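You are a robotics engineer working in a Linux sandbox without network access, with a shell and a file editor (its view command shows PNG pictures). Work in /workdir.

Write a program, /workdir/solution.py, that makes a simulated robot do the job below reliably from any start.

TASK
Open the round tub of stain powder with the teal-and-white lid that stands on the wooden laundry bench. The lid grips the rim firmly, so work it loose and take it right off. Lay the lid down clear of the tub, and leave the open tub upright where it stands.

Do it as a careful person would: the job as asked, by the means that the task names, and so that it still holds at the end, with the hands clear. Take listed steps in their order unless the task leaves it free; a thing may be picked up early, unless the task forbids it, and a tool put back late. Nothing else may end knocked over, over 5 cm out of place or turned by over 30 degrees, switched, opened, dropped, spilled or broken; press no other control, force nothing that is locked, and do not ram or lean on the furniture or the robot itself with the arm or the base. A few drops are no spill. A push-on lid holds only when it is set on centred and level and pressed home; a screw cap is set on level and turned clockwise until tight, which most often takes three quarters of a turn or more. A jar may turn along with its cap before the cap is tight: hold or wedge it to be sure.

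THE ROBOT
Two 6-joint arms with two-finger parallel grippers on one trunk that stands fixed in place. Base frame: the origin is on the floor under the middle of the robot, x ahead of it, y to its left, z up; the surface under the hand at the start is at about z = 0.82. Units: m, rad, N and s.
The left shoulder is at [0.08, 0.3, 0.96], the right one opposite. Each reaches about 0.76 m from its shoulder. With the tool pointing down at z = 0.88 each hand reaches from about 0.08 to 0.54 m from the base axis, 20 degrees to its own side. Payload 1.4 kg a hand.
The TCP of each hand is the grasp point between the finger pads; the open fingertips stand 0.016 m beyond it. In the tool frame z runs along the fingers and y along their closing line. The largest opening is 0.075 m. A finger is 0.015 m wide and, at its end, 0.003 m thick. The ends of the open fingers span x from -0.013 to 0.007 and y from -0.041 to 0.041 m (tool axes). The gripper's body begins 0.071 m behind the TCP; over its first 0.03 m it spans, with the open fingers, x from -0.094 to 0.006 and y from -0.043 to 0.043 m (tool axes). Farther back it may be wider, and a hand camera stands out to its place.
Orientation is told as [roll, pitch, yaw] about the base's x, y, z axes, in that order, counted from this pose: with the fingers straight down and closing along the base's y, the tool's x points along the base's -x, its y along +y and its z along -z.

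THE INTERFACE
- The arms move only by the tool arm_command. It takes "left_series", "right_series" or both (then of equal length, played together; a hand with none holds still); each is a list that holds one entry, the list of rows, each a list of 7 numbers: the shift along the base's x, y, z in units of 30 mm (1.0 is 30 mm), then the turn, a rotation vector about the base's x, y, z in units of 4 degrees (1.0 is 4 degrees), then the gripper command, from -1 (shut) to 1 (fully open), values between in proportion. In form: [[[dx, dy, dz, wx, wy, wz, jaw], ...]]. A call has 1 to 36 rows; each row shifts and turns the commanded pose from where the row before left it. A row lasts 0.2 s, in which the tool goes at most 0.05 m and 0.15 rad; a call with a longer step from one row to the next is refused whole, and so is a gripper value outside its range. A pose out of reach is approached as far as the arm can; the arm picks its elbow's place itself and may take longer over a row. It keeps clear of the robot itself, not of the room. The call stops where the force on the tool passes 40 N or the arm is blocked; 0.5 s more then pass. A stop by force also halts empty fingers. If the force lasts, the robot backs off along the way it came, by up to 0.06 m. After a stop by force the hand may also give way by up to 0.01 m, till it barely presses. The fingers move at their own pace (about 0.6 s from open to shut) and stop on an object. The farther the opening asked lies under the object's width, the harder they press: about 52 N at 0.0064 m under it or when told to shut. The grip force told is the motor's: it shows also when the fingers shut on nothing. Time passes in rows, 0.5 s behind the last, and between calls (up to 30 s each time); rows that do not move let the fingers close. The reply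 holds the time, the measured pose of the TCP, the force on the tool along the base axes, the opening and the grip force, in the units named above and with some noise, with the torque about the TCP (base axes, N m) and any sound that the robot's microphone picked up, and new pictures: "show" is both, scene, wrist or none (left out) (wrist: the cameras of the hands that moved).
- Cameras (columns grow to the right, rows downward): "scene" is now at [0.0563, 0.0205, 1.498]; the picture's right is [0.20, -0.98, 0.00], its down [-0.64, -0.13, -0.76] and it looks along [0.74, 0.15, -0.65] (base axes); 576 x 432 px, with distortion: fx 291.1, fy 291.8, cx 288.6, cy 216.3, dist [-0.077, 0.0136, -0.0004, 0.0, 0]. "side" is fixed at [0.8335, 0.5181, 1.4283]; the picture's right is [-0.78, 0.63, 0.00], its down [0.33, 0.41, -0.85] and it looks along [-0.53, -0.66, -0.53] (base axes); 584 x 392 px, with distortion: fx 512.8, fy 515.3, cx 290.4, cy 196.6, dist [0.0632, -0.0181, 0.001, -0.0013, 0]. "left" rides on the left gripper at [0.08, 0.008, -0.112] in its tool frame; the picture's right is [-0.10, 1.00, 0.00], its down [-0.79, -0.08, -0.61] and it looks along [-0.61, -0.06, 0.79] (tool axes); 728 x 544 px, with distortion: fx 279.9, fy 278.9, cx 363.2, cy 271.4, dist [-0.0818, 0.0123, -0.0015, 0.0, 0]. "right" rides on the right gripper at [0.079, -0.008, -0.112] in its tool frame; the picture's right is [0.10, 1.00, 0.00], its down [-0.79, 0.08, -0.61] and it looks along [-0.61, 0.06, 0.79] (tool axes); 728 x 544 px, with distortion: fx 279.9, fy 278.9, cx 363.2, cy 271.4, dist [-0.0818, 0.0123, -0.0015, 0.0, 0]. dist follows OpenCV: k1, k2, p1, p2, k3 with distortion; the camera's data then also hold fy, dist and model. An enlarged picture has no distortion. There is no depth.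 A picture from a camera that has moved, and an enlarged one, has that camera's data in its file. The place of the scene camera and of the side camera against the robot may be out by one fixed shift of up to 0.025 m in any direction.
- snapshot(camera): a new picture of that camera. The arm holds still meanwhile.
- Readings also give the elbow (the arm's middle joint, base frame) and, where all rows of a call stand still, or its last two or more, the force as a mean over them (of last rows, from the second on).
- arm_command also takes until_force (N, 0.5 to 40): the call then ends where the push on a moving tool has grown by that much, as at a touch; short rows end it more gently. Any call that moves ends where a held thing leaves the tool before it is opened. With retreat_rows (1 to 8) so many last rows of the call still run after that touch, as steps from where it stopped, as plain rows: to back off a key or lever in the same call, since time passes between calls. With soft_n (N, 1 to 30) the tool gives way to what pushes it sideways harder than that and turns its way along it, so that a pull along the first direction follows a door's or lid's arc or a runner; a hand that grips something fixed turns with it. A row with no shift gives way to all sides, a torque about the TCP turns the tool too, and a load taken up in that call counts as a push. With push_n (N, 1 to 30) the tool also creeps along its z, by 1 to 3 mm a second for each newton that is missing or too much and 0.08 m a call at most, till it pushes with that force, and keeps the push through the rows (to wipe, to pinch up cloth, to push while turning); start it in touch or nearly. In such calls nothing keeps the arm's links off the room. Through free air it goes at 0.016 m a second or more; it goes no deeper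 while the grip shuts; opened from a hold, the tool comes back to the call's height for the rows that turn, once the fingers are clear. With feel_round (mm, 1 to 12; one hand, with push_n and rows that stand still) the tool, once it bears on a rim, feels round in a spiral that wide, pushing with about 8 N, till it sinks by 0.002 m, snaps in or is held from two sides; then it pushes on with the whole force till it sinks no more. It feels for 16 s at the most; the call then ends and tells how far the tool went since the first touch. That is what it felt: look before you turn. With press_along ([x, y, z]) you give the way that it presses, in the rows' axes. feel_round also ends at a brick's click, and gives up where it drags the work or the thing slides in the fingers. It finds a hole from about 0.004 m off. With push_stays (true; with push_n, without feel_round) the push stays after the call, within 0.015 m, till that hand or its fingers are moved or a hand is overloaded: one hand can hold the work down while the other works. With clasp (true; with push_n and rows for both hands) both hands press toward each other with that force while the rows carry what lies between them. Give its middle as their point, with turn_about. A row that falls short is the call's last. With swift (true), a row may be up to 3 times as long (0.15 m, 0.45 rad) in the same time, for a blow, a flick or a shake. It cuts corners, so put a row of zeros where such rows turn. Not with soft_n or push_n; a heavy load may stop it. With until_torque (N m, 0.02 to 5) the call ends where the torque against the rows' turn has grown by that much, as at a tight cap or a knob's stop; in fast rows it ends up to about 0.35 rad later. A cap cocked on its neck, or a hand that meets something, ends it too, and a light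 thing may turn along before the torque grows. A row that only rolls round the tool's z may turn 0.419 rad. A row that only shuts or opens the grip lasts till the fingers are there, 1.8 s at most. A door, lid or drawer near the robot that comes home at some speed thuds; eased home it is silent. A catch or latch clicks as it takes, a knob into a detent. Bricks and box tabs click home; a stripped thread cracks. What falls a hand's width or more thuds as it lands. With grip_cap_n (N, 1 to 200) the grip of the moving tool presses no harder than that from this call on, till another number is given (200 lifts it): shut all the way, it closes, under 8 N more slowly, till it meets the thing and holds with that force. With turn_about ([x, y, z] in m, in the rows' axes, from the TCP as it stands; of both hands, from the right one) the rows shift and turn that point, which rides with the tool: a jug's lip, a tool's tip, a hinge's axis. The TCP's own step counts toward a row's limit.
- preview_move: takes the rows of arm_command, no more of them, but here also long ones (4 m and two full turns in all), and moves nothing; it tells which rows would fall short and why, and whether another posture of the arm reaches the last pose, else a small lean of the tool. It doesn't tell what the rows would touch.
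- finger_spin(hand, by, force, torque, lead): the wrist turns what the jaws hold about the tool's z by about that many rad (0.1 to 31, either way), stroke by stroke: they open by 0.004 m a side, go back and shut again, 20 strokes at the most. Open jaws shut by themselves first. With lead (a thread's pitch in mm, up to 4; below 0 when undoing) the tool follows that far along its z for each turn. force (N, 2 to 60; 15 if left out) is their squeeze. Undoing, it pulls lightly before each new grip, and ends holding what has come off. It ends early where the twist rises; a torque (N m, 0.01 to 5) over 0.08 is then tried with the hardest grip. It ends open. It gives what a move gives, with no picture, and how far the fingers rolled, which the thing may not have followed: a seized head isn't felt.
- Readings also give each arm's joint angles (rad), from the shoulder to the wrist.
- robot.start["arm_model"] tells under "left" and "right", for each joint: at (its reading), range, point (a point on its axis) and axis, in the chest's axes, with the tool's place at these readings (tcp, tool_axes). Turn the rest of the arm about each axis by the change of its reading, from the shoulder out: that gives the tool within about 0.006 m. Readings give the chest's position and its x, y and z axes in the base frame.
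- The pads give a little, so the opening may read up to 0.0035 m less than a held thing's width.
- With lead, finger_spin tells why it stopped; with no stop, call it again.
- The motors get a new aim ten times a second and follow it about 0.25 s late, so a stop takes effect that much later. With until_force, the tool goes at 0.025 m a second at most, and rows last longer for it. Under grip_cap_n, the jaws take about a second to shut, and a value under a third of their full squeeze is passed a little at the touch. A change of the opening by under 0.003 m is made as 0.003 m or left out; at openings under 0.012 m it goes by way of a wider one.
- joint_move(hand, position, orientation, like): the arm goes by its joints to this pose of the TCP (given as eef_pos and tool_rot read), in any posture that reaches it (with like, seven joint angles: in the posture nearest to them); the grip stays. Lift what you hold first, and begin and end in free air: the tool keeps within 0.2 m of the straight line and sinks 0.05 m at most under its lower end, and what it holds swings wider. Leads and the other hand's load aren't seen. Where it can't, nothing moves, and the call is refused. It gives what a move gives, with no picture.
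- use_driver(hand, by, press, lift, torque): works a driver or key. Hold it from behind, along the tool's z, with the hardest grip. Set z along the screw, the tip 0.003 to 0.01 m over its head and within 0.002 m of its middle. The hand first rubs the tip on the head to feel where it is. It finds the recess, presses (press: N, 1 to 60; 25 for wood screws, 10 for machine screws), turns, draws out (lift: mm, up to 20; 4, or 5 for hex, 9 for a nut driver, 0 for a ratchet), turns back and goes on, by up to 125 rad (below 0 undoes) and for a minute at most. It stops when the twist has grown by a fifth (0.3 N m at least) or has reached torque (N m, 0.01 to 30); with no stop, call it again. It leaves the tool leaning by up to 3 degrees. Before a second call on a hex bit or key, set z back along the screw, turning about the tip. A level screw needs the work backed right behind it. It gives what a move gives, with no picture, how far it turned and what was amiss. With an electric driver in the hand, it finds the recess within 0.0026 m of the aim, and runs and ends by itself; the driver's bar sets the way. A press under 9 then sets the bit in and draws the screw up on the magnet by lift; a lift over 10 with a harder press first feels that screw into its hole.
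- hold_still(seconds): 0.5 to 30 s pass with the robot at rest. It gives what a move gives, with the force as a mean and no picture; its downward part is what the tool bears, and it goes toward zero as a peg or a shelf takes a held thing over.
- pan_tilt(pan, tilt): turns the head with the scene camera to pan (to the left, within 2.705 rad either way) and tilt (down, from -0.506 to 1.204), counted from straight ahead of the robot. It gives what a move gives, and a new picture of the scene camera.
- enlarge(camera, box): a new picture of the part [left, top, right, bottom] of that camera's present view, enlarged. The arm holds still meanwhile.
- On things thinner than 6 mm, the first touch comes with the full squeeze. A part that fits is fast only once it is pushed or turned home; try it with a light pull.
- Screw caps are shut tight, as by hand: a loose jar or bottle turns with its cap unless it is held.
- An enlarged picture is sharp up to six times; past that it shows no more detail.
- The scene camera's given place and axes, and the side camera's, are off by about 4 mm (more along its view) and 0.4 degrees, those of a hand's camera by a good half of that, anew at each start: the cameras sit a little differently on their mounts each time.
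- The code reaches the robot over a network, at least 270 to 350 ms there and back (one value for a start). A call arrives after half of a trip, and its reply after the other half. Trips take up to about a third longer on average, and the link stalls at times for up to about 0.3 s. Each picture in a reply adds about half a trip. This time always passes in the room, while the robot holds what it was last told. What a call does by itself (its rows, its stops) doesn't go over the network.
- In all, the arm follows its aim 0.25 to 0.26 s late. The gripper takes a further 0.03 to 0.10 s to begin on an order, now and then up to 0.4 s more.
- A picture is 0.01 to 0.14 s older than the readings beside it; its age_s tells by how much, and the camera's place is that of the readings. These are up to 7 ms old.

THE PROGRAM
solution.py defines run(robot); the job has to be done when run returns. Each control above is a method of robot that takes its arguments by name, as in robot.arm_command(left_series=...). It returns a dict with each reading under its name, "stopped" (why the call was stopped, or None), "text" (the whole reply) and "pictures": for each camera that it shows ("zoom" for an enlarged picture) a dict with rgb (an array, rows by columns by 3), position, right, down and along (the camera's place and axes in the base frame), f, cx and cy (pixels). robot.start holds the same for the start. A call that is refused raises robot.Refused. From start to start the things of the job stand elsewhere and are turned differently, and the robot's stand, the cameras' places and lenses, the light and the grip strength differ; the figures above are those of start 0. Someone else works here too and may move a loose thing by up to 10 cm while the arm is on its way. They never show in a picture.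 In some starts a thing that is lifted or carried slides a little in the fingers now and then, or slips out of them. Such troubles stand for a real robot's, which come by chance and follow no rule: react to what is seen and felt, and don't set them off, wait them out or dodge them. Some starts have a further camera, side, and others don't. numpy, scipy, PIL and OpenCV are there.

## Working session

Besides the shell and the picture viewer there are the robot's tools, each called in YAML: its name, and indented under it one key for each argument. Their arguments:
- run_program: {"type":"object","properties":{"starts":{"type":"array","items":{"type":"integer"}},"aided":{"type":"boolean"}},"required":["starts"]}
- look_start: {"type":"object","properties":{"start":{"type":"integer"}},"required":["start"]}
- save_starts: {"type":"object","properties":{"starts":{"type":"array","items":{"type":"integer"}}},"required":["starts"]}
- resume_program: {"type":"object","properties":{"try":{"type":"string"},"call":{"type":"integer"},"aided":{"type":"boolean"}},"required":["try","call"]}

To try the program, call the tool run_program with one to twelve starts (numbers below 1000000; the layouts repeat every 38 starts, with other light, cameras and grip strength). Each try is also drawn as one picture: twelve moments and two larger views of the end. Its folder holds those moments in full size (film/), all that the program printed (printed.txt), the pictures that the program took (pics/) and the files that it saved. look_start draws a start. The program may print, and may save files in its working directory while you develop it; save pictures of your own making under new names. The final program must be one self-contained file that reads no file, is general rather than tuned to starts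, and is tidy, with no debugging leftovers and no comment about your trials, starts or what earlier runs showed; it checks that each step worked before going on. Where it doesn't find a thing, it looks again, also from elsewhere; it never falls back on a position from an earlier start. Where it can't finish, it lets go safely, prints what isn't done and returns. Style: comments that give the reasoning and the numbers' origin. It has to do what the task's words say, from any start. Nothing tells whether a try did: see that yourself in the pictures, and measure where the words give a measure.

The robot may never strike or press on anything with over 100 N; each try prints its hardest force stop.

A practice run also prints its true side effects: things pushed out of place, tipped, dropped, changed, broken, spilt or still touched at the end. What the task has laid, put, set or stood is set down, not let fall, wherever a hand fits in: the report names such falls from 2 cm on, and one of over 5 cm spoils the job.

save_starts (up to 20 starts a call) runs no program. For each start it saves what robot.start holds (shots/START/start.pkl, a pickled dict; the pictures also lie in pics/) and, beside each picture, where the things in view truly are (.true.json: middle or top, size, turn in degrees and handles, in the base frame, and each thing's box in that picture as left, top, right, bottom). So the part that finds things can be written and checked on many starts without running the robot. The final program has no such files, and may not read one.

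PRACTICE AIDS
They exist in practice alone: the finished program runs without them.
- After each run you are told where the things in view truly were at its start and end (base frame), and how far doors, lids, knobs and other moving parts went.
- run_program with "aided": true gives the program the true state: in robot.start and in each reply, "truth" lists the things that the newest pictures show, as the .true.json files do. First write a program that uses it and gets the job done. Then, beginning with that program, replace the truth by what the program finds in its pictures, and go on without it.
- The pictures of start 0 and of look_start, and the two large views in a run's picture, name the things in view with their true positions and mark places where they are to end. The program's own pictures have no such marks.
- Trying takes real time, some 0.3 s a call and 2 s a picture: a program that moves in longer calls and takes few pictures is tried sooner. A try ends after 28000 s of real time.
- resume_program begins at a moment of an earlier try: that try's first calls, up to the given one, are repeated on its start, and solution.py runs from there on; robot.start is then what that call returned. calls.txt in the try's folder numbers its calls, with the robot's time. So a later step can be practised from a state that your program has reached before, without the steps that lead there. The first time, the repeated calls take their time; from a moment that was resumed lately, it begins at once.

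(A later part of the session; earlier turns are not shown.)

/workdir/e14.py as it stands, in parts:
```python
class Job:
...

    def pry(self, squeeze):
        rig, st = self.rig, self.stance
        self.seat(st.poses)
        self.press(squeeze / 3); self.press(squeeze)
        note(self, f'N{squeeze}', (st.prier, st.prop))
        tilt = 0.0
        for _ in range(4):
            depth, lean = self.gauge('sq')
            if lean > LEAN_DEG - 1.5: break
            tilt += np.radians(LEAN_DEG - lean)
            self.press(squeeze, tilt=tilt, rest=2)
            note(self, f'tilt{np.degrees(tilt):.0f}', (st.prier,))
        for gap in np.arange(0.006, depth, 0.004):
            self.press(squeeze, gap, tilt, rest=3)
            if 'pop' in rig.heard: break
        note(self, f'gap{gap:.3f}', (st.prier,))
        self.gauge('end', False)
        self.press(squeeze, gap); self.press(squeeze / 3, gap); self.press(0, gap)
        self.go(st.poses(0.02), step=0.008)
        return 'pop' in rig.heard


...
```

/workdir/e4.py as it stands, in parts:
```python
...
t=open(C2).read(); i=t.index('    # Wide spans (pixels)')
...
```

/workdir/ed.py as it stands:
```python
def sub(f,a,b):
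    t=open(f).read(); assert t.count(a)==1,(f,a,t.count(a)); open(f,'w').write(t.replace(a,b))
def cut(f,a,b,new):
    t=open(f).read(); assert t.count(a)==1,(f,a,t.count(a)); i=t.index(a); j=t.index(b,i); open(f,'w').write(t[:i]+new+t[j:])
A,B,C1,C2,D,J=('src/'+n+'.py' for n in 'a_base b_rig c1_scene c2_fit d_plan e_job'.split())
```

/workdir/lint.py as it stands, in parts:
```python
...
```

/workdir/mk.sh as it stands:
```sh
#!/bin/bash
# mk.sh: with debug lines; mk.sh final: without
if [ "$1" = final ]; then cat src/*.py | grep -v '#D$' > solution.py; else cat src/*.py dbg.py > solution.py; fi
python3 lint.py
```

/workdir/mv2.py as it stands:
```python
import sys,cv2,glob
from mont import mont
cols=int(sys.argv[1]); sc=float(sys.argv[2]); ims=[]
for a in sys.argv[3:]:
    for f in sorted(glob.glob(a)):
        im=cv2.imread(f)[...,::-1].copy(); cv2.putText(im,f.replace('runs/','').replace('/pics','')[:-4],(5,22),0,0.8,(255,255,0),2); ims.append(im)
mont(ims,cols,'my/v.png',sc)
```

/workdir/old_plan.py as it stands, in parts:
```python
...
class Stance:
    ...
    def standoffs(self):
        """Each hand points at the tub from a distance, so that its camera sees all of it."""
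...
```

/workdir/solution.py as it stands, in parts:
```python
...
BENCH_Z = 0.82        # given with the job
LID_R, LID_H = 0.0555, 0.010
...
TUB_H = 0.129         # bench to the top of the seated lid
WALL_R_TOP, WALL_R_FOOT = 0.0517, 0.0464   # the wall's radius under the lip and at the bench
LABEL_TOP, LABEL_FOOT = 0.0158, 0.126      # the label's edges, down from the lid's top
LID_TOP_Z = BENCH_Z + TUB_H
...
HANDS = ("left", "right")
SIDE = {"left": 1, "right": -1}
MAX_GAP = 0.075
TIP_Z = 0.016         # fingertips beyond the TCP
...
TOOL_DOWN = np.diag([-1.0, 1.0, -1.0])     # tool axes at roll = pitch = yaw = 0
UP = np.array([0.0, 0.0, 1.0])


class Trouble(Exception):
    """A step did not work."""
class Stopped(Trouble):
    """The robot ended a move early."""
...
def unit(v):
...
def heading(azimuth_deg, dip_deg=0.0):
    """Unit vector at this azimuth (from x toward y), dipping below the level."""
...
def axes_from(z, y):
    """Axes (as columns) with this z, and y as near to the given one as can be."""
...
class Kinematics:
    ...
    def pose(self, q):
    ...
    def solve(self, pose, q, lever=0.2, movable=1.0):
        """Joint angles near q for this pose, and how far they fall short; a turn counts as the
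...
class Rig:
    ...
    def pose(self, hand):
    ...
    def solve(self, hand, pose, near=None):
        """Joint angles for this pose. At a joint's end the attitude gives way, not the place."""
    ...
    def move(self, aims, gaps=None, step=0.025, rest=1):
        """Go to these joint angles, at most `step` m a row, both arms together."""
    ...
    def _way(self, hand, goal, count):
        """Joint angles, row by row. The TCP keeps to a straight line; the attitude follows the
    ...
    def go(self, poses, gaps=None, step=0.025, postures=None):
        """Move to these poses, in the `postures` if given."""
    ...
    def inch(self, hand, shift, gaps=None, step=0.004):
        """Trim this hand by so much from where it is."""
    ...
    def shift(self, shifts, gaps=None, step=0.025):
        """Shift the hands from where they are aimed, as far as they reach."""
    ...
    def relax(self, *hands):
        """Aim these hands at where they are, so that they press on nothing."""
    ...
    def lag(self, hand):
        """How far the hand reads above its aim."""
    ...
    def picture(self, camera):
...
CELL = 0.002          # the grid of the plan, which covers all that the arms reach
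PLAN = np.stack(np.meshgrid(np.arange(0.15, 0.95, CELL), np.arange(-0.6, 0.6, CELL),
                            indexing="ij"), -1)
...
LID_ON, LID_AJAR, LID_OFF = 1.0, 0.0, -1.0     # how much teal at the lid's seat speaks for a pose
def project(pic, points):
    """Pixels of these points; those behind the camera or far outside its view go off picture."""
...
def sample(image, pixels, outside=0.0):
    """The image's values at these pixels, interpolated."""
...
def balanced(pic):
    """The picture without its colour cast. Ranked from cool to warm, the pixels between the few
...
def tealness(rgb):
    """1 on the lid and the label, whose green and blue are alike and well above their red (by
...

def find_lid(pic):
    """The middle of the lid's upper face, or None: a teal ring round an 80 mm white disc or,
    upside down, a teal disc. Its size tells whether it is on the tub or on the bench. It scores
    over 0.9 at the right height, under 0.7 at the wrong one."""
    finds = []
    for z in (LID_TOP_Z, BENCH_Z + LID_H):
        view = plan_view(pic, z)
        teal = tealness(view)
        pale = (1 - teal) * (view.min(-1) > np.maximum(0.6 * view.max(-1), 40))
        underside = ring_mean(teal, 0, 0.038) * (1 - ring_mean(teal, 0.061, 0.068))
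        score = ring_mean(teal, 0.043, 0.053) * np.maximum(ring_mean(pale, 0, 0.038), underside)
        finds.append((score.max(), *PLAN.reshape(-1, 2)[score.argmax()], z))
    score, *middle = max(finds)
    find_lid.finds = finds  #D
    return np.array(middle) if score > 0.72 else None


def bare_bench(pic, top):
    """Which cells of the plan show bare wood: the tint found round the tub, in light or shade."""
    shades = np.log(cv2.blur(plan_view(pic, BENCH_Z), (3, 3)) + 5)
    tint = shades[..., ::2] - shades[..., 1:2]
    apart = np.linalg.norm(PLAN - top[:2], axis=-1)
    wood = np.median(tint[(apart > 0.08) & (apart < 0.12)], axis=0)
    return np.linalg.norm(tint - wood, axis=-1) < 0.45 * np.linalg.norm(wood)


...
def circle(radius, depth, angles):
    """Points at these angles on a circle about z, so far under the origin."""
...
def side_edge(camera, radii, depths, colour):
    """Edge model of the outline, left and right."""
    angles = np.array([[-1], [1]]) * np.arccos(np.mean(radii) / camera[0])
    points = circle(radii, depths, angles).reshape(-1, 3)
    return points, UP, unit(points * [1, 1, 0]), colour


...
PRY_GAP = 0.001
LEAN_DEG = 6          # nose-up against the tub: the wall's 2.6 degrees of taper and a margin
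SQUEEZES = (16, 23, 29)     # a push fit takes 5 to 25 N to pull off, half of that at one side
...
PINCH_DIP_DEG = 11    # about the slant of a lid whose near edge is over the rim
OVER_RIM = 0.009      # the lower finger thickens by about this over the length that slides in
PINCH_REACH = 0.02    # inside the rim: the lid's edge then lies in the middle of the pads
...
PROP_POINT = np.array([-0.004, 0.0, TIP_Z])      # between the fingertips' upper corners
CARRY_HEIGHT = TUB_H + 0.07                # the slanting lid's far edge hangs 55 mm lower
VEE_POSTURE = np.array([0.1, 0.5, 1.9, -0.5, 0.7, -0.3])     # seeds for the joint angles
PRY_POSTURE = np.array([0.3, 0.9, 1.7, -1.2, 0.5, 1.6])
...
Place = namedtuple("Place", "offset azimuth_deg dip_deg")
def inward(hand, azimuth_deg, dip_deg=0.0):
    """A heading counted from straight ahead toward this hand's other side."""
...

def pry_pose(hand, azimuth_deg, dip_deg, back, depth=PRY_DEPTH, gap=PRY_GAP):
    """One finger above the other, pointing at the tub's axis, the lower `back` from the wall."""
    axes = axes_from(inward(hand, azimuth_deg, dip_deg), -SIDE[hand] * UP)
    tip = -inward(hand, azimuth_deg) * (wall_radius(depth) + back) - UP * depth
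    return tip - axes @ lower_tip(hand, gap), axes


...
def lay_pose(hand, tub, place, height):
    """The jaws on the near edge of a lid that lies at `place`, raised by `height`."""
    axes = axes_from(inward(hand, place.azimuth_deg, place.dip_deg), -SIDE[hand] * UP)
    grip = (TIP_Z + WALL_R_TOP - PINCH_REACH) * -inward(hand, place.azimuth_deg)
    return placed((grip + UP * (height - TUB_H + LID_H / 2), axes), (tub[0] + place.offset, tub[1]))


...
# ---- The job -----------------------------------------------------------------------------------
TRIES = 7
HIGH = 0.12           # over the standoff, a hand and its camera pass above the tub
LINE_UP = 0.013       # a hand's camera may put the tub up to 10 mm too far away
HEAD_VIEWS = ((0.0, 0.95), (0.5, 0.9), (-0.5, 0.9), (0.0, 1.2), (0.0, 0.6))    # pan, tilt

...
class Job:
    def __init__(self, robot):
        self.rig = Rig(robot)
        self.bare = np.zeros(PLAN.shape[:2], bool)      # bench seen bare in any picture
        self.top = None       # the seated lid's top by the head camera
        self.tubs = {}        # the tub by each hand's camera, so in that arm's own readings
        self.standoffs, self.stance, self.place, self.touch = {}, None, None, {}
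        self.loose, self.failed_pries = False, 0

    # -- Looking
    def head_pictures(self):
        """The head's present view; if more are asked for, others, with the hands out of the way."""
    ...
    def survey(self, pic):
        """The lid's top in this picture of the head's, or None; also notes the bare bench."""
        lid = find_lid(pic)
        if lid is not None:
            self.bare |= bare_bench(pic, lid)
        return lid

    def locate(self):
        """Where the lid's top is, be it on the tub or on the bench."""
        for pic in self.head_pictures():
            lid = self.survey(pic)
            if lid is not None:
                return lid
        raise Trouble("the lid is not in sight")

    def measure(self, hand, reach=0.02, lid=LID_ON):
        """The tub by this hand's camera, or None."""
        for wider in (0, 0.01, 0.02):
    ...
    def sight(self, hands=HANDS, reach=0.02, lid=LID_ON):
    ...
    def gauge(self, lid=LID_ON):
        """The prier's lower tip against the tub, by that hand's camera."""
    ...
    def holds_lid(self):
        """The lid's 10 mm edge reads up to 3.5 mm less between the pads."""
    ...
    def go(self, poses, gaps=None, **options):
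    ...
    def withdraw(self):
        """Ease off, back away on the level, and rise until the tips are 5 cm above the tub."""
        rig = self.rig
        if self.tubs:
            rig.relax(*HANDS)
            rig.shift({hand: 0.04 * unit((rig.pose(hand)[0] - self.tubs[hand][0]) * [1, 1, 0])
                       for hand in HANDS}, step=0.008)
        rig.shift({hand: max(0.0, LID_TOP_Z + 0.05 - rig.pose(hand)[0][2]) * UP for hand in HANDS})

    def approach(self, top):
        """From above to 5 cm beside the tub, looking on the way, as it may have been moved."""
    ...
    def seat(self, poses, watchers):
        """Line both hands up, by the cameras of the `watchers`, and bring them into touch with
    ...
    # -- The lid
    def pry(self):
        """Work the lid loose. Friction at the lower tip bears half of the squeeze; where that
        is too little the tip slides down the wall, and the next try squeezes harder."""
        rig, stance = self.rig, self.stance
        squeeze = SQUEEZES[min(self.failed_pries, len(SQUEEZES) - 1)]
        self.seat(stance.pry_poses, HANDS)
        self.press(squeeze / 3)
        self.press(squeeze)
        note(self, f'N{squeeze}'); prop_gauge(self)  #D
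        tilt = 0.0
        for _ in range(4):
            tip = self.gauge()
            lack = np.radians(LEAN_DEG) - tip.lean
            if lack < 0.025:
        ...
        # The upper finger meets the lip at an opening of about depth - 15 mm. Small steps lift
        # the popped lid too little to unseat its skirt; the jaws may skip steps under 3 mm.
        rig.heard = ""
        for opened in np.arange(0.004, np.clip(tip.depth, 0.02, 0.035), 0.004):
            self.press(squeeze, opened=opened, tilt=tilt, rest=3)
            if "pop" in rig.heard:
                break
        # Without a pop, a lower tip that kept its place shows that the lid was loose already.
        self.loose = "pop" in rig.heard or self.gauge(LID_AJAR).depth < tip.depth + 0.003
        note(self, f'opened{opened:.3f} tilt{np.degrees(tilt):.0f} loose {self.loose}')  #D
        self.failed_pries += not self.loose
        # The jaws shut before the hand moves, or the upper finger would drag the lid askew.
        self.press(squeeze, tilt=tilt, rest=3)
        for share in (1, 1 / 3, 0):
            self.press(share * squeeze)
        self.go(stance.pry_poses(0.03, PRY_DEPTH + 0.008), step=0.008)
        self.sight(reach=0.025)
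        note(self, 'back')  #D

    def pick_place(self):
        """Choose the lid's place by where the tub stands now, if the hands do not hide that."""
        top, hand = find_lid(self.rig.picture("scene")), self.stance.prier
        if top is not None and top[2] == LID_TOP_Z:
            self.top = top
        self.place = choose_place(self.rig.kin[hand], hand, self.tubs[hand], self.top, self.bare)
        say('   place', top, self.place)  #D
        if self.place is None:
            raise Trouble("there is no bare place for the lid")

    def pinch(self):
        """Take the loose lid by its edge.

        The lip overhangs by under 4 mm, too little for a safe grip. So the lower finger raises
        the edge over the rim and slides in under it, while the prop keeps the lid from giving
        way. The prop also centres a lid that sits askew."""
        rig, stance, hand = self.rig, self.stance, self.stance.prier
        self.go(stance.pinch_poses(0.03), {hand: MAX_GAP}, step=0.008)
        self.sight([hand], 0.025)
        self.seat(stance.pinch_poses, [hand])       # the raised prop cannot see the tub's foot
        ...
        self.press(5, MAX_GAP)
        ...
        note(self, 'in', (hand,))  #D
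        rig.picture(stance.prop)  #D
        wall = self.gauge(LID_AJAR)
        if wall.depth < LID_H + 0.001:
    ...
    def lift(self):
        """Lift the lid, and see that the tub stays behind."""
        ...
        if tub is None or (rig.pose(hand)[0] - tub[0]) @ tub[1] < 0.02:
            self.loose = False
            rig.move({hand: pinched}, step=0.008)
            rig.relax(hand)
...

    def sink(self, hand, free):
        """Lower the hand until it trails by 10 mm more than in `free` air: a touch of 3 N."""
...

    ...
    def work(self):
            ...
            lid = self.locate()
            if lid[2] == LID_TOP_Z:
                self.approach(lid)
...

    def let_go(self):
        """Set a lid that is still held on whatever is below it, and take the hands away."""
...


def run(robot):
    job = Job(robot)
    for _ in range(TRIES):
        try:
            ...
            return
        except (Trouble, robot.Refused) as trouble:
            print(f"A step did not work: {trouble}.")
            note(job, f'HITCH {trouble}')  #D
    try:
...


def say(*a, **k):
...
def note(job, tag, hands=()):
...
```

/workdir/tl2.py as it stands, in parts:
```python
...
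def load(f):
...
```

```bash
cd /workdir && cp -r src src_039 && cat > e6.py <<'E'
from ed import *
cut(J,'''    def sink(self, hand, free):''','''    def let_go(self):''','''    def sink(self, hand, free=None):
        """Lower the hand until it trails by 10 mm more than in `free` air: a touch of 3 N.
        Returns that lag in free air, which is steady after 2 cm of way."""
        rig = self.rig
        if free is None:
            rig.shift({hand: -0.02 * UP}, step=0.004)
            free = rig.lag(hand)
        while rig.pose(hand)[0][2] - rig.lag(hand) > BENCH_Z - 0.05:
            rig.shift({hand: -0.008 * UP}, step=0.004)
            say(f'{(rig.lag(hand)-free)*1e3:.0f}', end=' ')  #D
            if rig.lag(hand) - free > 0.01:
                return free
        raise Trouble("the hand does not feel the bench")

    def set_down(self):
        """Set the lid's far edge on the bench, let the near one down on the open lower finger
        and draw that out from under it."""
        rig, hand = self.rig, self.stance.prier
        free = self.sink(hand)
        note(self, 'edge', (hand,))  #D
        rig.relax(hand)
        rig.move({}, {hand: 0.042}, rest=3)             # room for the lid to swing level
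        self.sink(hand, free)
        note(self, 'down', (hand,))  #D
        ahead = unit(rig.pose(hand)[1][:, 2] * LEVEL)
        rig.shift({hand: -0.065 * ahead + 0.02 * UP}, step=0.006)
        note(self, 'out', (hand,))  #D

    def lay(self):
        """Carry the lid to its place and set it down."""
        rig, hand = self.rig, self.stance.prier
        slant = 2 * LID_R * np.sin(np.radians(self.place.dip_deg))
        rig.shift({hand: 0.015 * UP})
        for height in (CARRY_HEIGHT, slant + 0.05):
            rig.go({hand: lay_pose(hand, self.tubs[hand], self.place, height)},
                   step=0.02, postures={hand: PRY_POSTURE})
            note(self, 'over', (hand,))  #D
        rig.picture(hand)  #D
        self.set_down()

    def drag(self, lid):
        """Draw a lid that has fallen beside the tub 8 cm aside, the fingertips on its face."""
        rig, hand = self.rig, "left" if lid[1] > self.top[1] else "right"
        place = Place((lid - self.top) * LEVEL + 0.02 * inward(hand, 60), 60, 45)
        for height in (CARRY_HEIGHT, 0.07):
            rig.go({hand: lay_pose(hand, self.tubs[hand], place, height)}, {hand: PRY_GAP},
                   postures={hand: PRY_POSTURE})
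        self.sink(hand)
        note(self, 'on lid', (hand,))  #D
        rig.shift({hand: -0.08 * inward(hand, 90)}, step=0.006)
        note(self, 'dragged', (hand,))  #D

    # -- The whole job
    def take_off(self, lid):
        self.approach(lid)
        for _ in SQUEEZES:
            if not self.loose:
                self.pry()
        self.pick_place()
        self.pinch()
        self.lift()

    def inspect(self):
        """See from the side that the tub stands upright and has no lid."""
        prop = self.stance.prop
        self.go({prop: self.standoffs[prop]}, {prop: MAX_GAP}, postures={prop: VEE_POSTURE})
        self.sight([prop], 0.03, LID_OFF)
        self.withdraw()
        note(self, 'end')  #D

    def step(self):
        """Do what the things' state calls for next. True once the job is done."""
        if self.holds_lid():
            self.lay()
            return False
        if self.top is None:
            self.survey(self.rig.picture("scene"))      # raised, the hands hide other parts
            note(self, 'start')  #D
        self.withdraw()
        lid = self.locate()
        say('lid at', lid)  #D
        if lid[2] == LID_TOP_Z or self.stance is None:
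            self.take_off(lid)
        elif np.linalg.norm((lid - self.top)[:2]) < CLEAR:
            self.drag(lid)
        else:
            self.inspect()
            return True
        return False

''')
cut(J,'''    for _ in range(TRIES):''','''        except (Trouble, robot.Refused) as trouble:
            print(f"A step''','''    for _ in range(STEPS):
        try:
            if job.step():
                print("Done: the open tub stands upright and its lid lies clear of it.")
                return
''')
sub(J,'TRIES = 7\n','STEPS = 10            # three do the job if nothing goes wrong\nCLEAR = LID_R + WALL_R_TOP + 0.025         # from the tub\'s axis to a lid that lies clear of it\n')
sub(A,'UP = np.array([0.0, 0.0, 1.0])\n','UP = np.array([0.0, 0.0, 1.0])\nLEVEL = 1 - UP        # as a factor, it takes a vector\'s level part\n')
sub(J,'self.tubs[hand][0]) * [1, 1, 0])','self.tubs[hand][0]) * LEVEL)')
sub(C2,'unit(points * [1, 1, 0])','unit(points * LEVEL)')
sub(J,'''        while rig.pose(hand)[0][2] - rig.lag(hand) > BENCH_Z - 0.05:
''','''        for _ in np.arange(rig.pose(hand)[0][2], BENCH_Z - 0.06, -0.008):
''')
sub(J,'''        if lid[2] == LID_TOP_Z or self.stance is None:''','''        if lid[2] == LID_TOP_Z:''')
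sub(J,'''        lid = find_lid(pic)
        if lid is not None:''','''        heights = [LID_TOP_Z] if self.stance is None else [LID_TOP_Z, BENCH_Z + LID_H]
        lid = find_lid(pic, heights)
        if lid is not None:''')
sub(J,'''        top, hand = find_lid(self.rig.picture("scene")), self.stance.prier
        if top is not None and top[2] == LID_TOP_Z:''','''        top, hand = find_lid(self.rig.picture("scene"), [LID_TOP_Z]), self.stance.prier
        if top is not None:''')
sub(C1,'def find_lid(pic):','def find_lid(pic, heights):')
sub(C1,'for z in (LID_TOP_Z, BENCH_Z + LID_H):','for z in heights:')
sub(C1,'''Its size tells whether it is on the tub or on the bench. It scores
    over 0.9 at the right height, under 0.7 at the wrong one."""''','''Its size tells at which of the heights it is: it scores over 0.9
    at the right one, and under 0.7 at one that is off by the tub's height."""''')
E
python3 e6.py; cat > fault.py <<'E'


FAULTS = {561: ('drop', 0.0), 549: ('drop', 0.2), 568: ('drop', 0.4), 543: ('drop', 0.6), 507: ('weak',), 480: ('off', 0.09), 456: ('giveup',), 555: ('near',)}
_init = Job.__init__
def _faulty(self, robot):
    _init(self, robot)
    x = [t['centre'][0] for t in robot.start['truth'] if t['name'] == 'lid'][0]
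    f = FAULTS.get(round(x * 1e3)); say('FAULT', f)
    if not f: return
    if f[0] == 'drop':
        def lay():
            del self.lay
            rig, h = self.rig, self.stance.prier
            rig.shift({h: 0.015 * UP})
            goal = rig.solve(h, lay_pose(h, self.tubs[h], self.place, CARRY_HEIGHT), PRY_POSTURE)
            rig.move({h: rig._way(h, goal, 10)[round(f[1] * 10)]})
            rig.shift({h: -0.04 * rig.pose(h)[1][:, 2]}, {h: 0.05}, 0.04)
            rig.move({}, {h: 0.0}, rest=4)
            raise Stopped('dropped on purpose')
        self.lay = lay
    if f[0] == 'weak':
        globals()['SQUEEZES'] = (3,) + SQUEEZES[1:]
    if f[0] == 'off':
        n = [0]
        def locate():
            n[0] += 1
            return Job.locate(self) + (n[0] <= 2) * f[1] * heading(70)
        self.locate = locate
    if f[0] == 'giveup':
        def lay(): raise Trouble('on purpose')
        self.lay = lay
    if f[0] == 'near':
        def pick_place():
            Job.pick_place(self); self.place = self.place._replace(offset=unit(self.place.offset) * 0.128)
        self.pick_place = pick_place
Job.__init__ = _faulty
E
./mk.sh; cat fault.py >> solution.py
```

```text
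(no output)
```

run_program:
  starts: [1019,1014,1017,1013,1022,1018,1016,1012]
  aided: true

```text
start 1019: the program ran to its end; ended at 137 s after 88 calls; force stops 0; side effects: none; picture: runs/040_start1019/film.png
truly, at the start (base frame, m): stain powder tub middle [0.561, -0.023, 0.883], turned -97.0 degrees; lid middle [0.561, -0.023, 0.944], turned -97.0 degrees; rack light button middle [0.748, -0.381, 0.836], slid to -0.0 (shut 0.0, open 0.002); rack down button middle [0.773, -0.38, 0.836], slid to -0.0 (shut 0.0, open 0.002); drying rack remote middle [0.789, -0.388, 0.827], turned -88.0 degrees; fan swing button middle [0.772, -0.463, 0.836], slid to -0.0 (shut 0.0, open 0.002); rack stop button middle [0.798, -0.379, 0.836], slid to -0.0 (shut 0.0, open 0.002); sponge middle [0.723, -0.571, 0.836]; plastic hanger middle [0.852, 0.426, 0.823], turned -92.0 degrees; fan remote middle [0.787, -0.473, 0.827], turned -97.0 degrees; fan speed button middle [0.796, -0.466, 0.836], slid to -0.0 (shut 0.0, open 0.002); rack up button middle [0.823, -0.378, 0.836], slid to -0.0 (shut 0.0, open 0.002)
truly, at the end (base frame, m): stain powder tub middle [0.567, -0.017, 0.883], turned -98.0 degrees; lid middle [0.533, 0.16, 0.825], turned -58.0 degrees; rack light button middle [0.748, -0.381, 0.836], slid to -0.0 (shut 0.0, open 0.002); plastic hanger middle [0.852, 0.426, 0.823], turned -92.0 degrees; rack down button middle [0.773, -0.38, 0.836], slid to -0.0 (shut 0.0, open 0.002); rack stop button middle [0.798, -0.379, 0.836], slid to -0.0 (shut 0.0, open 0.002); drying rack remote middle [0.789, -0.388, 0.827], turned -88.0 degrees; rack up button middle [0.823, -0.378, 0.836], slid to -0.0 (shut 0.0, open 0.002)
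truly, parts that move: rack light button slides from 0 (shut) to 2 (open) mm: -0 at the start, -0 to -0 on the way, -0 at the end; rack down button slides from 0 (shut) to 2 (open) mm: -0 at the start, -0 to -0 on the way, -0 at the end; fan swing button slides from 0 (shut) to 2 (open) mm: -0 at the start, -0 to -0 on the way, -0 at the end; rack stop button slides from 0 (shut) to 2 (open) mm: -0 at the start, -0 to -0 on the way, -0 at the end; fan speed button slides from 0 (shut) to 2 (open) mm: -0 at the start, -0 to -0 on the way, -0 at the end; rack up button slides from 0 (shut) to 2 (open) mm: -0 at the start, -0 to -0 on the way, -0 at the end
A step did not work: dropped on purpose.
Done: the open tub stands upright and its lid lies clear of it.

start 1014: the program ran to its end; ended at 96 s after 66 calls; force stops 0; side effects: none; picture: runs/040_start1014/film.png
truly, at the start (base frame, m): stain powder tub middle [0.549, -0.063, 0.883], turned -44.0 degrees; lid middle [0.549, -0.063, 0.944], turned -44.0 degrees; rack light button middle [0.699, -0.529, 0.836], slid to -0.0 (shut 0.0, open 0.002); rack down button middle [0.724, -0.531, 0.836], slid to -0.0 (shut 0.0, open 0.002); drying rack remote middle [0.74, -0.539, 0.827], turned -93.0 degrees; rack stop button middle [0.749, -0.532, 0.836], slid to -0.0 (shut 0.0, open 0.002); plastic hanger middle [0.875, 0.265, 0.823], turned -97.0 degrees; rack up button middle [0.774, -0.533, 0.836], slid to -0.0 (shut 0.0, open 0.002); fan swing button middle [0.716, -0.613, 0.836], slid to -0.0 (shut 0.0, open 0.002)
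truly, at the end (base frame, m): stain powder tub middle [0.554, -0.063, 0.883], turned -46.0 degrees; lid middle [0.525, 0.156, 0.825], turned 48.0 degrees; plastic hanger middle [0.875, 0.265, 0.823], turned -97.0 degrees
truly, parts that move: rack light button slides from 0 (shut) to 2 (open) mm: -0 at the start, -0 to -0 on the way, -0 at the end; rack down button slides from 0 (shut) to 2 (open) mm: -0 at the start, -0 to -0 on the way, -0 at the end; rack stop button slides from 0 (shut) to 2 (open) mm: -0 at the start, -0 to -0 on the way, -0 at the end; rack up button slides from 0 (shut) to 2 (open) mm: -0 at the start, -0 to -0 on the way, -0 at the end; fan swing button slides from 0 (shut) to 2 (open) mm: -0 at the start, -0 to -0 on the way, -0 at the end
A step did not work: dropped on purpose.
Done: the open tub stands upright and its lid lies clear of it.

start 1017: the program ran to its end; ended at 100 s after 69 calls; force stops 0; side effects: none; picture: runs/040_start1017/film.png
truly, at the start (base frame, m): stain powder tub middle [0.568, 0.121, 0.883], turned -51.0 degrees; lid middle [0.568, 0.121, 0.944], turned -51.0 degrees; rack light button middle [0.734, -0.312, 0.836], slid to -0.0 (shut 0.0, open 0.002); rack down button middle [0.759, -0.308, 0.836], slid to -0.0 (shut 0.0, open 0.002); plastic hanger middle [0.756, 0.502, 0.823], turned -86.0 degrees; fan swing button middle [0.766, -0.39, 0.836], slid to -0.0 (shut 0.0, open 0.002); drying rack remote middle [0.776, -0.314, 0.827], turned -82.0 degrees; rack stop button middle [0.784, -0.305, 0.836], slid to -0.0 (shut 0.0, open 0.002); sponge middle [0.729, -0.503, 0.836]; fan remote middle [0.782, -0.399, 0.827], turned -91.0 degrees; fan speed button middle [0.791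, -0.391, 0.836], slid to -0.0 (shut 0.0, open 0.002); rack up button middle [0.808, -0.301, 0.836], slid to -0.0 (shut 0.0, open 0.002); fan remote power button middle [0.816, -0.391, 0.836], slid to -0.0 (shut 0.0, open 0.002)
truly, at the end (base frame, m): 
truly, parts that move: rack light button slides from 0 (shut) to 2 (open) mm: -0 at the start, -0 to -0 on the way, -0 at the end; rack down button slides from 0 (shut) to 2 (open) mm: -0 at the start, -0 to -0 on the way, -0 at the end; fan swing button slides from 0 (shut) to 2 (open) mm: -0 at the start, -0 to -0 on the way, -0 at the end; rack stop button slides from 0 (shut) to 2 (open) mm: -0 at the start, -0 to -0 on the way, -0 at the end; fan speed button slides from 0 (shut) to 2 (open) mm: -0 at the start, -0 to -0 on the way, -0 at the end; rack up button slides from 0 (shut) to 2 (open) mm: -0 at the start, -0 to -0 on the way, -0 at the end; fan remote power button slides from 0 (shut) to 2 (open) mm: -0 at the start, -0 to -0 on the way, -0 at the end
A step did not work: dropped on purpose.
Done: the open tub stands upright and its lid lies clear of it.

start 1013: the program ran to its end; ended at 224 s after 138 calls; force stops 0; side effects: none; picture: runs/040_start1013/film.png
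truly, at the start (base frame, m): stain powder tub middle [0.543, 0.075, 0.883], turned 121.0 degrees; lid middle [0.543, 0.075, 0.944], turned 121.0 degrees; rack light button middle [0.737, -0.413, 0.836], slid to -0.0 (shut 0.0, open 0.002); rack down button middle [0.762, -0.413, 0.836], slid to -0.0 (shut 0.0, open 0.002); drying rack remote middle [0.779, -0.42, 0.827], turned -88.0 degrees; rack stop button middle [0.787, -0.412, 0.836], slid to -0.0 (shut 0.0, open 0.002); plastic hanger middle [0.848, 0.393, 0.823], turned -92.0 degrees; fan remote middle [0.775, -0.505, 0.827], turned -97.0 degrees; sponge middle [0.712, -0.603, 0.836]
truly, at the end (base frame, m): stain powder tub middle [0.543, 0.082, 0.883], turned 120.0 degrees
truly, parts that move: rack light button slides from 0 (shut) to 2 (open) mm: -0 at the start, -0 to -0 on the way, -0 at the end; rack down button slides from 0 (shut) to 2 (open) mm: -0 at the start, -0 to -0 on the way, -0 at the end; rack stop button slides from 0 (shut) to 2 (open) mm: -0 at the start, -0 to -0 on the way, -0 at the end
A step did not work: dropped on purpose.
A step did not work: the lid is not in sight.
A step did not work: the lid is not in sight.
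A step did not work: the lid is not in sight.
A step did not work: the lid is not in sight.
A step did not work: the lid is not in sight.
A step did not work: the lid is not in sight.
A step did not work: the lid is not in sight.
A step did not work: the lid is not in sight.
Not done: the lid has not been laid down clear of the open, upright tub.

start 1022: the program ran to its end; ended at 130 s after 84 calls; force stops 0; side effects: none; picture: runs/040_start1022/film.png
truly, at the start (base frame, m): stain powder tub middle [0.507, -0.091, 0.883], turned -4.0 degrees; lid middle [0.507, -0.091, 0.944], turned -4.0 degrees; plastic hanger middle [0.817, 0.386, 0.823], turned -91.0 degrees; drying rack remote middle [0.765, -0.428, 0.827], turned -87.0 degrees; fan swing button middle [0.748, -0.503, 0.836], slid to -0.0 (shut 0.0, open 0.002); rack up button middle [0.798, -0.418, 0.836], slid to -0.0 (shut 0.0, open 0.002); fan remote middle [0.763, -0.513, 0.827], turned -96.0 degrees; fan speed button middle [0.773, -0.506, 0.836], slid to -0.0 (shut 0.0, open 0.002); sponge middle [0.701, -0.612, 0.836]
truly, at the end (base frame, m): stain powder tub middle [0.509, -0.093, 0.883], turned -8.0 degrees; lid middle [0.503, 0.08, 0.825], turned 38.0 degrees; plastic hanger middle [0.817, 0.386, 0.823], turned -91.0 degrees
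truly, parts that move: fan swing button slides from 0 (shut) to 2 (open) mm: -0 at the start, -0 to -0 on the way, -0 at the end; rack up button slides from 0 (shut) to 2 (open) mm: -0 at the start, -0 to -0 on the way, -0 at the end; fan speed button slides from 0 (shut) to 2 (open) mm: -0 at the start, -0 to -0 on the way, -0 at the end
Done: the open tub stands upright and its lid lies clear of it.

start 1018: the program ran to its end; ended at 144 s after 93 calls; force stops 0; side effects: none; picture: runs/040_start1018/film.png
truly, at the start (base frame, m): stain powder tub middle [0.48, -0.078, 0.883], turned -87.0 degrees; lid middle [0.48, -0.078, 0.944], turned -87.0 degrees; drying rack remote middle [0.725, -0.496, 0.827], turned -92.0 degrees; plastic hanger middle [0.85, 0.31, 0.823], turned -96.0 degrees; fan swing button middle [0.702, -0.57, 0.836], slid to -0.0 (shut 0.0, open 0.002); fan remote middle [0.716, -0.58, 0.827], turned -101.0 degrees; fan speed button middle [0.726, -0.574, 0.836], slid to -0.0 (shut 0.0, open 0.002); sponge middle [0.645, -0.673, 0.836]
truly, at the end (base frame, m): stain powder tub middle [0.484, -0.076, 0.883], turned -89.0 degrees; lid middle [0.502, 0.109, 0.825], turned -39.0 degrees; plastic hanger middle [0.85, 0.31, 0.823], turned -96.0 degrees
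truly, parts that move: fan swing button slides from 0 (shut) to 2 (open) mm: -0 at the start, -0 to -0 on the way, -0 at the end; fan speed button slides from 0 (shut) to 2 (open) mm: -0 at the start, -0 to -0 on the way, -0 at the end
Done: the open tub stands upright and its lid lies clear of it.

start 1016: the program ran to its end; ended at 101 s after 69 calls; force stops 0; side effects: none; picture: runs/040_start1016/film.png
truly, at the start (base frame, m): stain powder tub middle [0.456, -0.005, 0.883], turned 105.0 degrees; lid middle [0.456, -0.005, 0.944], turned 105.0 degrees; plastic hanger middle [0.799, 0.392, 0.823], turned -91.0 degrees; drying rack remote middle [0.755, -0.423, 0.827], turned -87.0 degrees; fan swing button middle [0.739, -0.499, 0.836], slid to -0.0 (shut 0.0, open 0.002); rack up button middle [0.788, -0.413, 0.836], slid to -0.0 (shut 0.0, open 0.002); fan remote middle [0.754, -0.508, 0.827], turned -96.0 degrees; fan speed button middle [0.763, -0.501, 0.836], slid to -0.0 (shut 0.0, open 0.002); sponge middle [0.693, -0.608, 0.836]; fan remote power button middle [0.788, -0.503, 0.836], slid to -0.0 (shut 0.0, open 0.002)
truly, at the end (base frame, m): stain powder tub middle [0.459, -0.016, 0.883], turned 107.0 degrees; lid middle [0.459, -0.016, 0.945], turned 113.0 degrees; plastic hanger middle [0.799, 0.392, 0.823], turned -91.0 degrees
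truly, parts that move: fan swing button slides from 0 (shut) to 2 (open) mm: -0 at the start, -0 to -0 on the way, -0 at the end; rack up button slides from 0 (shut) to 2 (open) mm: -0 at the start, -0 to -0 on the way, -0 at the end; fan speed button slides from 0 (shut) to 2 (open) mm: -0 at the start, -0 to -0 on the way, -0 at the end; fan remote power button slides from 0 (shut) to 2 (open) mm: -0 at the start, -0 to -0 on the way, -0 at the end
A step did not work: on purpose.
A step did not work: on purpose.
A step did not work: on purpose.
A step did not work: on purpose.
A step did not work: on purpose.
A step did not work: on purpose.
A step did not work: on purpose.
A step did not work: on purpose.
A step did not work: on purpose.
Not done: the lid has not been laid down clear of the open, upright tub.

start 1012: the program ran to its end; ended at 185 s after 113 calls; force stops 0; side effects: none; picture: runs/040_start1012/film.png
truly, at the start (base frame, m): stain powder tub middle [0.555, 0.045, 0.883], turned 4.0 degrees; lid middle [0.555, 0.045, 0.944], turned 4.0 degrees; rack light button middle [0.733, -0.374, 0.836], slid to -0.0 (shut 0.0, open 0.002); plastic hanger middle [0.771, 0.439, 0.823], turned -87.0 degrees; rack down button middle [0.757, -0.371, 0.836], slid to -0.0 (shut 0.0, open 0.002); drying rack remote middle [0.774, -0.377, 0.827], turned -83.0 degrees; rack stop button middle [0.782, -0.368, 0.836], slid to -0.0 (shut 0.0, open 0.002); fan swing button middle [0.763, -0.453, 0.836], slid to -0.0 (shut 0.0, open 0.002); rack up button middle [0.807, -0.365, 0.836], slid to -0.0 (shut 0.0, open 0.002); fan remote middle [0.778, -0.462, 0.827], turned -92.0 degrees; fan speed button middle [0.788, -0.454, 0.836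], slid to -0.0 (shut 0.0, open 0.002); sponge middle [0.724, -0.565, 0.836]; fan remote power button middle [0.813, -0.455, 0.836], slid to -0.0 (shut 0.0, open 0.002)
truly, at the end (base frame, m): stain powder tub middle [0.558, 0.047, 0.883], turned 7.0 degrees; lid middle [0.558, -0.087, 0.825], turned -34.0 degrees; rack light button middle [0.733, -0.374, 0.836], slid to -0.0 (shut 0.0, open 0.002); rack down button middle [0.757, -0.371, 0.836], slid to -0.0 (shut 0.0, open 0.002); rack stop button middle [0.782, -0.368, 0.836], slid to -0.0 (shut 0.0, open 0.002); drying rack remote middle [0.774, -0.377, 0.827], turned -83.0 degrees; rack up button middle [0.807, -0.365, 0.836], slid to -0.0 (shut 0.0, open 0.002); fan swing button middle [0.763, -0.453, 0.836], slid to -0.0 (shut 0.0, open 0.002); fan speed button middle [0.788, -0.454, 0.836], slid to -0.0 (shut 0.0, open 0.002); fan remote middle [0.778, -0.462, 0.827], turned -92.0 degrees; fan remote power button middle [0.813, -0.455, 0.836], slid to -0.0 (shut 0.0, open 0.002); sponge middle [0.724, -0.565, 0.836]; sock middle [0.897, -0.253, 0.825], its own corners (two of the hem, then the upper outer ends) [[0.748, -0.131, 0.829], [0.835, -0.318, 0.822], [1.082, -0.329, 0.823], [1.078, -0.248, 0.825]], the middle of its top edge [0.848, -0.235, 0.822], 100% lying open; plastic hanger middle [0.771, 0.439, 0.823], turned -87.0 degrees
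truly, parts that move: rack light button slides from 0 (shut) to 2 (open) mm: -0 at the start, -0 to -0 on the way, -0 at the end; rack down button slides from 0 (shut) to 2 (open) mm: -0 at the start, -0 to -0 on the way, -0 at the end; rack stop button slides from 0 (shut) to 2 (open) mm: -0 at the start, -0 to -0 on the way, -0 at the end; fan swing button slides from 0 (shut) to 2 (open) mm: -0 at the start, -0 to -0 on the way, -0 at the end; rack up button slides from 0 (shut) to 2 (open) mm: -0 at the start, -0 to -0 on the way, -0 at the end; fan speed button slides from 0 (shut) to 2 (open) mm: -0 at the start, -0 to -0 on the way, -0 at the end; fan remote power button slides from 0 (shut) to 2 (open) mm: -0 at the start, -0 to -0 on the way, -0 at the end
Done: the open tub stands upright and its lid lies clear of it.
```

```bash
cd /workdir && for s in 1019 1017 1013 1012; do echo == $s; sed -n '/^lift /,$p' runs/040_start$s/dbg.txt | grep -v 'not in sight t[12][0-9][0-9]  $' | cut -c1-110 | head -24; done; echo == 1022; grep -E '^(N|opened)' runs/040_start1022/dbg.txt; echo == 1018; head -12 runs/040_start1018/dbg.txt; ls runs/040_start1013/film | tail -3; python3 mv2.py 2 0.9 $(ls runs/040_start1013/pics/*scene.png | sed -n 7p) $(ls runs/040_start1017/pics/*scene.png | tail -1)
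```

```text
== 1019
lift t75 e13 ez-13 gap8 tub 563 -30 883 y-98 t0 lid 565 -33 979 y-100 t15 
   apart 0.042157835416812554
HITCH dropped on purpose t83 tub 563 -30 883 y-98 t0 lid 558 10 976 y-108 t52 
over t87 e7 ez-7 gap8 tub 567 -17 883 y-98 t0 lid 552 152 963 y-96 t73 
over t89 e6 ez6 gap8 tub 567 -17 883 y-98 t0 lid 544 153 883 y-94 t73 
8 15 edge t94 e32 ez32 gap8 tub 567 -17 883 y-98 t0 lid 548 151 875 y-99 t75 
-12 -13 -13 -12 -13 -13 -14 -12 -13 -13 -10 -3 5 12 down t118 e30 ez29 gap42 tub 567 -17 883 y-98 t0 lid 539 1
out t122 e15 ez10 gap42 tub 567 -17 883 y-98 t0 lid 533 160 827 y-58 t2 
lid at [0.548 0.164 0.83 ]
end t136 tub 567 -17 883 y-98 t0 lid 533 160 825 y-58 t0 
== 1017
lift t80 e16 ez-16 gap8 tub 569 121 883 y-48 t0 lid 571 123 973 y-46 t13 
   apart 0.03534318251724138
HITCH dropped on purpose t87  
lid at [ 0.544 -0.004  0.83 ]
end t100  
== 1013
lift t74 e12 ez-12 gap9 tub 543 82 883 y120 t0 lid 544 87 981 y122 t21 
   apart 0.050263814001081215
HITCH dropped on purpose t82 tub 543 82 883 y120 t0 lid 568 10 874 y-128 t110 heard: popheard: thud
HITCH the lid is not in sight t101 tub 543 82 883 y120 t0 
== 1012
lift t79 e14 ez-14 gap9 tub 558 47 883 y7 t0 lid 559 49 979 y7 t16 
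   apart 0.045160635089844844
over t84 e6 ez-4 gap9 tub 558 47 883 y7 t0 lid 554 -73 986 y-38 t44 
over t86 e7 ez6 gap9 tub 558 47 883 y7 t0 lid 550 -74 903 y-38 t44 
0 -1 3 9 15 edge t96 e21 ez19 gap9 tub 558 47 883 y7 t0 lid 557 -73 860 y-37 t40 
-2 -2 1 -0 -0 0 6 14 down t111 e19 ez18 gap42 tub 558 47 883 y7 t0 lid 556 -77 832 y-33 t8 
out t115 e4 ez-1 gap42 tub 558 47 883 y7 t0 lid 554 -77 825 y-34 t0 
lid at [ 0.548 -0.07   0.83 ]
1 1 -0 0 -1 7 14 on lid t138 e22 ez21 gap0 tub 558 47 883 y7 t0 lid 556 -75 825 y-34 t0 
dragged t142 e15 ez12 gap0 tub 558 47 883 y7 t0 lid 556 -81 825 y-34 t0 
lid at [ 0.55  -0.074  0.83 ]
-0 -1 0 -1 -1 5 12 on lid t166 e23 ez21 gap0 tub 558 47 883 y7 t0 lid 559 -80 825 y-34 t0 
dragged t170 e14 ez12 gap0 tub 558 47 883 y7 t0 lid 558 -87 825 y-34 t0 
lid at [ 0.552 -0.08   0.83 ]
end t185  
== 1022
N3 t32  
opened0.016 tilt0 loose True t40 tub 507 -92 883 y-4 t0 lid 508 -92 946 y-5 t1 heard: pop
== 1018
FAULT ('off', 0.09)
start t0 tub 480 -78 883 y-87 t0 lid 480 -78 944 y-87 t0 
lid at [ 0.52278181 -0.00542766  0.949     ]
high t14  
   no fit left 0
   no fit right 0
   no fit right 0.01
standoff t18  
[ 0.523 -0.005  0.949] left push 95 dip -2 skew 16
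50mm t28 tub 481 -78 883 y-87 t0 lid 481 -78 944 y-87 t0 
   miss l [-2  2 -6] 1 r [-3 -2  0] 0
   miss l [-1  2  0] 1 r [ 0 -1  0] 1
09_202s.png
10_213s.png
11_224s.png
```

View /workdir/my/v.png

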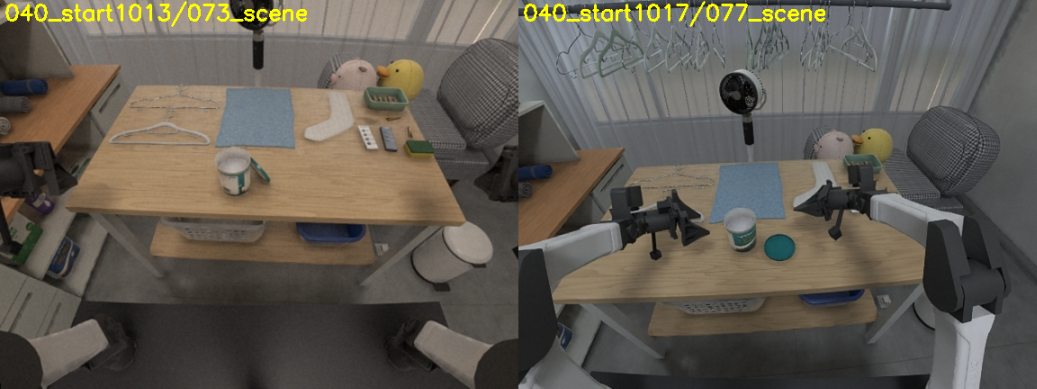

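```bash
cd /workdir && cat > e7.py <<'E'
from ed import *
sub(C1,'def bare_bench(','''def find_stray_lid(pic, top):
    """Roughly where a lid is that leans on the tub or lies half behind it, or None: a patch of
    teal by the tub, a tenth of the lid's size or more, that is not the tub's own label."""
    hull = top + circle(LID_R + 0.005, np.array([[0], [TUB_H]]), np.linspace(0, 2 * np.pi, 24))
    teal = tealness(pic["rgb"])
    cv2.fillConvexPoly(teal, cv2.convexHull(project(pic, np.vstack(hull)).astype(np.int32)), 0)
    cells = np.dstack([PLAN, np.full(PLAN.shape[:2], BENCH_Z + 0.03)])
    patch = (sample(teal, project(pic, cells)) > 0.7) & (np.linalg.norm(cells - top, axis=-1) < 0.2)
    return np.median(cells[patch], 0) if patch.sum() * CELL ** 2 > 0.001 else None


def bare_bench(''')
sub(J,'''        for pic in self.head_pictures():
            lid = self.survey(pic)
            if lid is not None:
                return lid
        raise Trouble("the lid is not in sight")''','''        for pic in self.head_pictures():
            lid = self.survey(pic)
            if lid is not None:
                return lid
        lid = find_stray_lid(pic, self.top) if self.stance else None
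        if lid is None:
            raise Trouble("the lid is not in sight")
        return lid''')
sub(J,'((0.0, 0.95), (0.5, 0.9), (-0.5, 0.9), (0.0, 1.2), (0.0, 0.6))    # pan, tilt','((0.5, 0.9), (-0.5, 0.9), (0.0, 0.6), (0.0, 0.95))      # pan, tilt')
cut(J,'    def drag(self, lid):','    def inspect(self):','''    def sweep(self, lid):
        """Push away a lid that has fallen against the tub: the shut fingertips pass along the
        bench 35 mm from the tub's foot, away from the robot and so from the bench's edge."""
        rig, hand = self.rig, "left" if lid[1] > self.top[1] else "right"
        outward = unit((lid - self.top) * LEVEL)
        along = SIDE[hand] * np.cross(outward, UP)
        azimuth_deg = np.clip(np.degrees(np.arccos(-outward[0])), 20, 70)
        tips = (WALL_R_FOOT + 0.035) * outward - (LID_R + 0.035) * along
        axes = upright_jaws(hand, azimuth_deg, 50)
        for height in (CARRY_HEIGHT, 0.07):
            self.go({hand: (tips + (height - TUB_H) * UP - TIP_Z * axes[:, 2], axes)},
                    {hand: PRY_GAP}, postures={hand: PRY_POSTURE})
        self.sink(hand)
        note(self, 'on bench', (hand,))  #D
        rig.shift({hand: 0.14 * along + 0.008 * UP}, step=0.006)
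        note(self, 'swept', (hand,))  #D

    # -- The whole job
    def take_off(self, lid):
        self.approach(lid)
        if not any(self.pry(squeeze) for squeeze in SQUEEZES):
            raise Trouble("the lid does not come loose")
        self.pick_place()
        self.pinch()
        self.lift()

''')
sub(J,'self.drag(lid)','self.sweep(lid)')
sub(D,'def pry_pose(','''def upright_jaws(hand, azimuth_deg, dip_deg):
    """Tool axes with one finger above the other and the camera on the robot's side."""
    return axes_from(inward(hand, azimuth_deg, dip_deg), -SIDE[hand] * UP)


def pry_pose(''')
sub(D,'''    """One finger above the other, pointing at the tub's axis, the lower `back` from the wall."""
    axes = axes_from(inward(hand, azimuth_deg, dip_deg), -SIDE[hand] * UP)''','''    """Upright jaws that point at the tub's axis, the lower tip `back` from the wall."""
    axes = upright_jaws(hand, azimuth_deg, dip_deg)''')
sub(D,'axes_from(inward(hand, place.azimuth_deg, place.dip_deg), -SIDE[hand] * UP)','upright_jaws(hand, place.azimuth_deg, place.dip_deg)')
sub(D,"TUB_H + 0.07                # the slanting lid's far edge hangs 55 mm lower","TUB_H + 0.09                # the slanting lid's far edge hangs up to 75 mm lower")
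sub(J,'rig.shift({hand: 0.015 * UP})','rig.shift({hand: 0.03 * UP})')
sub(J,'''        self.loose, self.failed_pries = False, 0
''','')
cut(J,'    def pry(self):','        self.seat(stance.pry_poses','''    def pry(self, squeeze):
        """Work the lid loose, and tell whether it is. Friction at the lower tip bears half of
        the squeeze; where that is too little, the tip slides down the wall."""
        rig, stance = self.rig, self.stance
''')
sub(J,'        self.loose = "pop"','        loose = "pop"')
sub(J,'loose {self.loose}','loose {loose}')
sub(J,'''        self.failed_pries += not self.loose
''','')
sub(J,'''        note(self, 'back')  #D
''','''        note(self, 'back')  #D
        return loose
''')
sub(J,'''            self.loose = False
''','')
cut(J,'''        rig.picture(stance.prop)  #D
''','''        rig.relax(*HANDS)
        self.go({stance.prop''','''        under_lip = rig.aim[hand]
        try:
            self.slide_in()
        except Trouble:
            rig.move({hand: under_lip}, step=0.004)     # lets down what the finger has raised
            rig.move({}, {hand: MAX_GAP}, rest=3)
            raise
''')
sub(J,'    def pinch(self):','''    def slide_in(self):
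        """From under the lip, raise the lower tip over the rim and slide it in under the lid."""
        rig, hand, push = self.rig, self.stance.prier, self.stance.push
        wall = self.gauge(LID_AJAR)
        if wall.depth < LID_H + 0.001:
            raise Trouble("the finger is not under the lid's lip")
        # The jaws do the raising, being far more exact than the arm. The hand gives way by as
        # much as its dip and the wall's taper bring the tip nearer.
        gap = max(MAX_GAP - 2 * (wall.depth + OVER_RIM), 0.016)
        give = wall.depth * np.sin(np.radians(PINCH_DIP_DEG + TAPER_DEG))
        rig.inch(hand, -give * push, {hand: gap}, 0.002)
        slid = 0.0
        for _ in range(5):
            note(self, 'raised', (hand,))  #D
            tip = self.gauge(LID_AJAR)
            if tip.depth > 0.7 * LID_H:
                raise Trouble("the tub rises along with the lid")
            inside = np.clip(wall.radius - tip.radius, 0, slid)
            if inside > 0.6 * PINCH_REACH or slid > 1.5 * PINCH_REACH:
                return
            way = PINCH_REACH - inside if tip.depth < -0.003 else 0.0     # else it meets the rim
            rig.inch(hand, way * push + (tip.depth + OVER_RIM) * UP)
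            slid += way
        raise Trouble("the finger does not get in over the rim")

    def pinch(self):''')
sub(A,"LABEL_TOP, LABEL_FOOT =","TAPER_DEG = 2.6       # of that wall\nLABEL_TOP, LABEL_FOOT =")
sub(D,"the wall's 2.6 degrees of taper and a margin","the wall's taper and a margin")
t=open('fault.py').read()
t=t.replace("507: ('weak',)","507: ('fake',)").replace("    if f[0] == 'off':","""    if f[0] == 'fake':
        def pry(s):
            del self.pry
            return True
        self.pry = pry
    if f[0] == 'off':""").replace("rig.move({}, {h: 0.0}, rest=4)","rig.shift({h: -0.03 * rig.pose(h)[1][:, 2]})").replace("rig.shift({h: -0.04 * rig.pose(h)[1][:, 2]}, {h: 0.05}, 0.04)","rig.shift({h: -0.04 * rig.pose(h)[1][:, 2]}, {h: 0.05 if f[1] else 0.075}, 0.04)").replace("self.place, CARRY_HEIGHT)","self.place, CARRY_HEIGHT - 0.02)")
open('fault.py','w').write(t)
E
python3 e7.py; ./mk.sh; cat fault.py >> solution.py; python3 - <<'E'
from tl2 import *
for h in HANDS: print(h, upright_jaws(h,80,0)[:,0].round(2))
pic=balanced(load('runs/040_start1013/pics/073_scene.png')); print(find_stray_lid(pic,np.array([0.55,0.08,0.949])))
E
grep -h place runs/040_start1013/dbg.txt
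```

```text
left [-0.98 -0.17  0.  ]
right [-0.98  0.17  0.  ]
None
   place [0.548 0.078 0.949] Place(offset=array([ 0.  , -0.18,  0.  ]), azimuth_deg=40, dip_deg=30)
```

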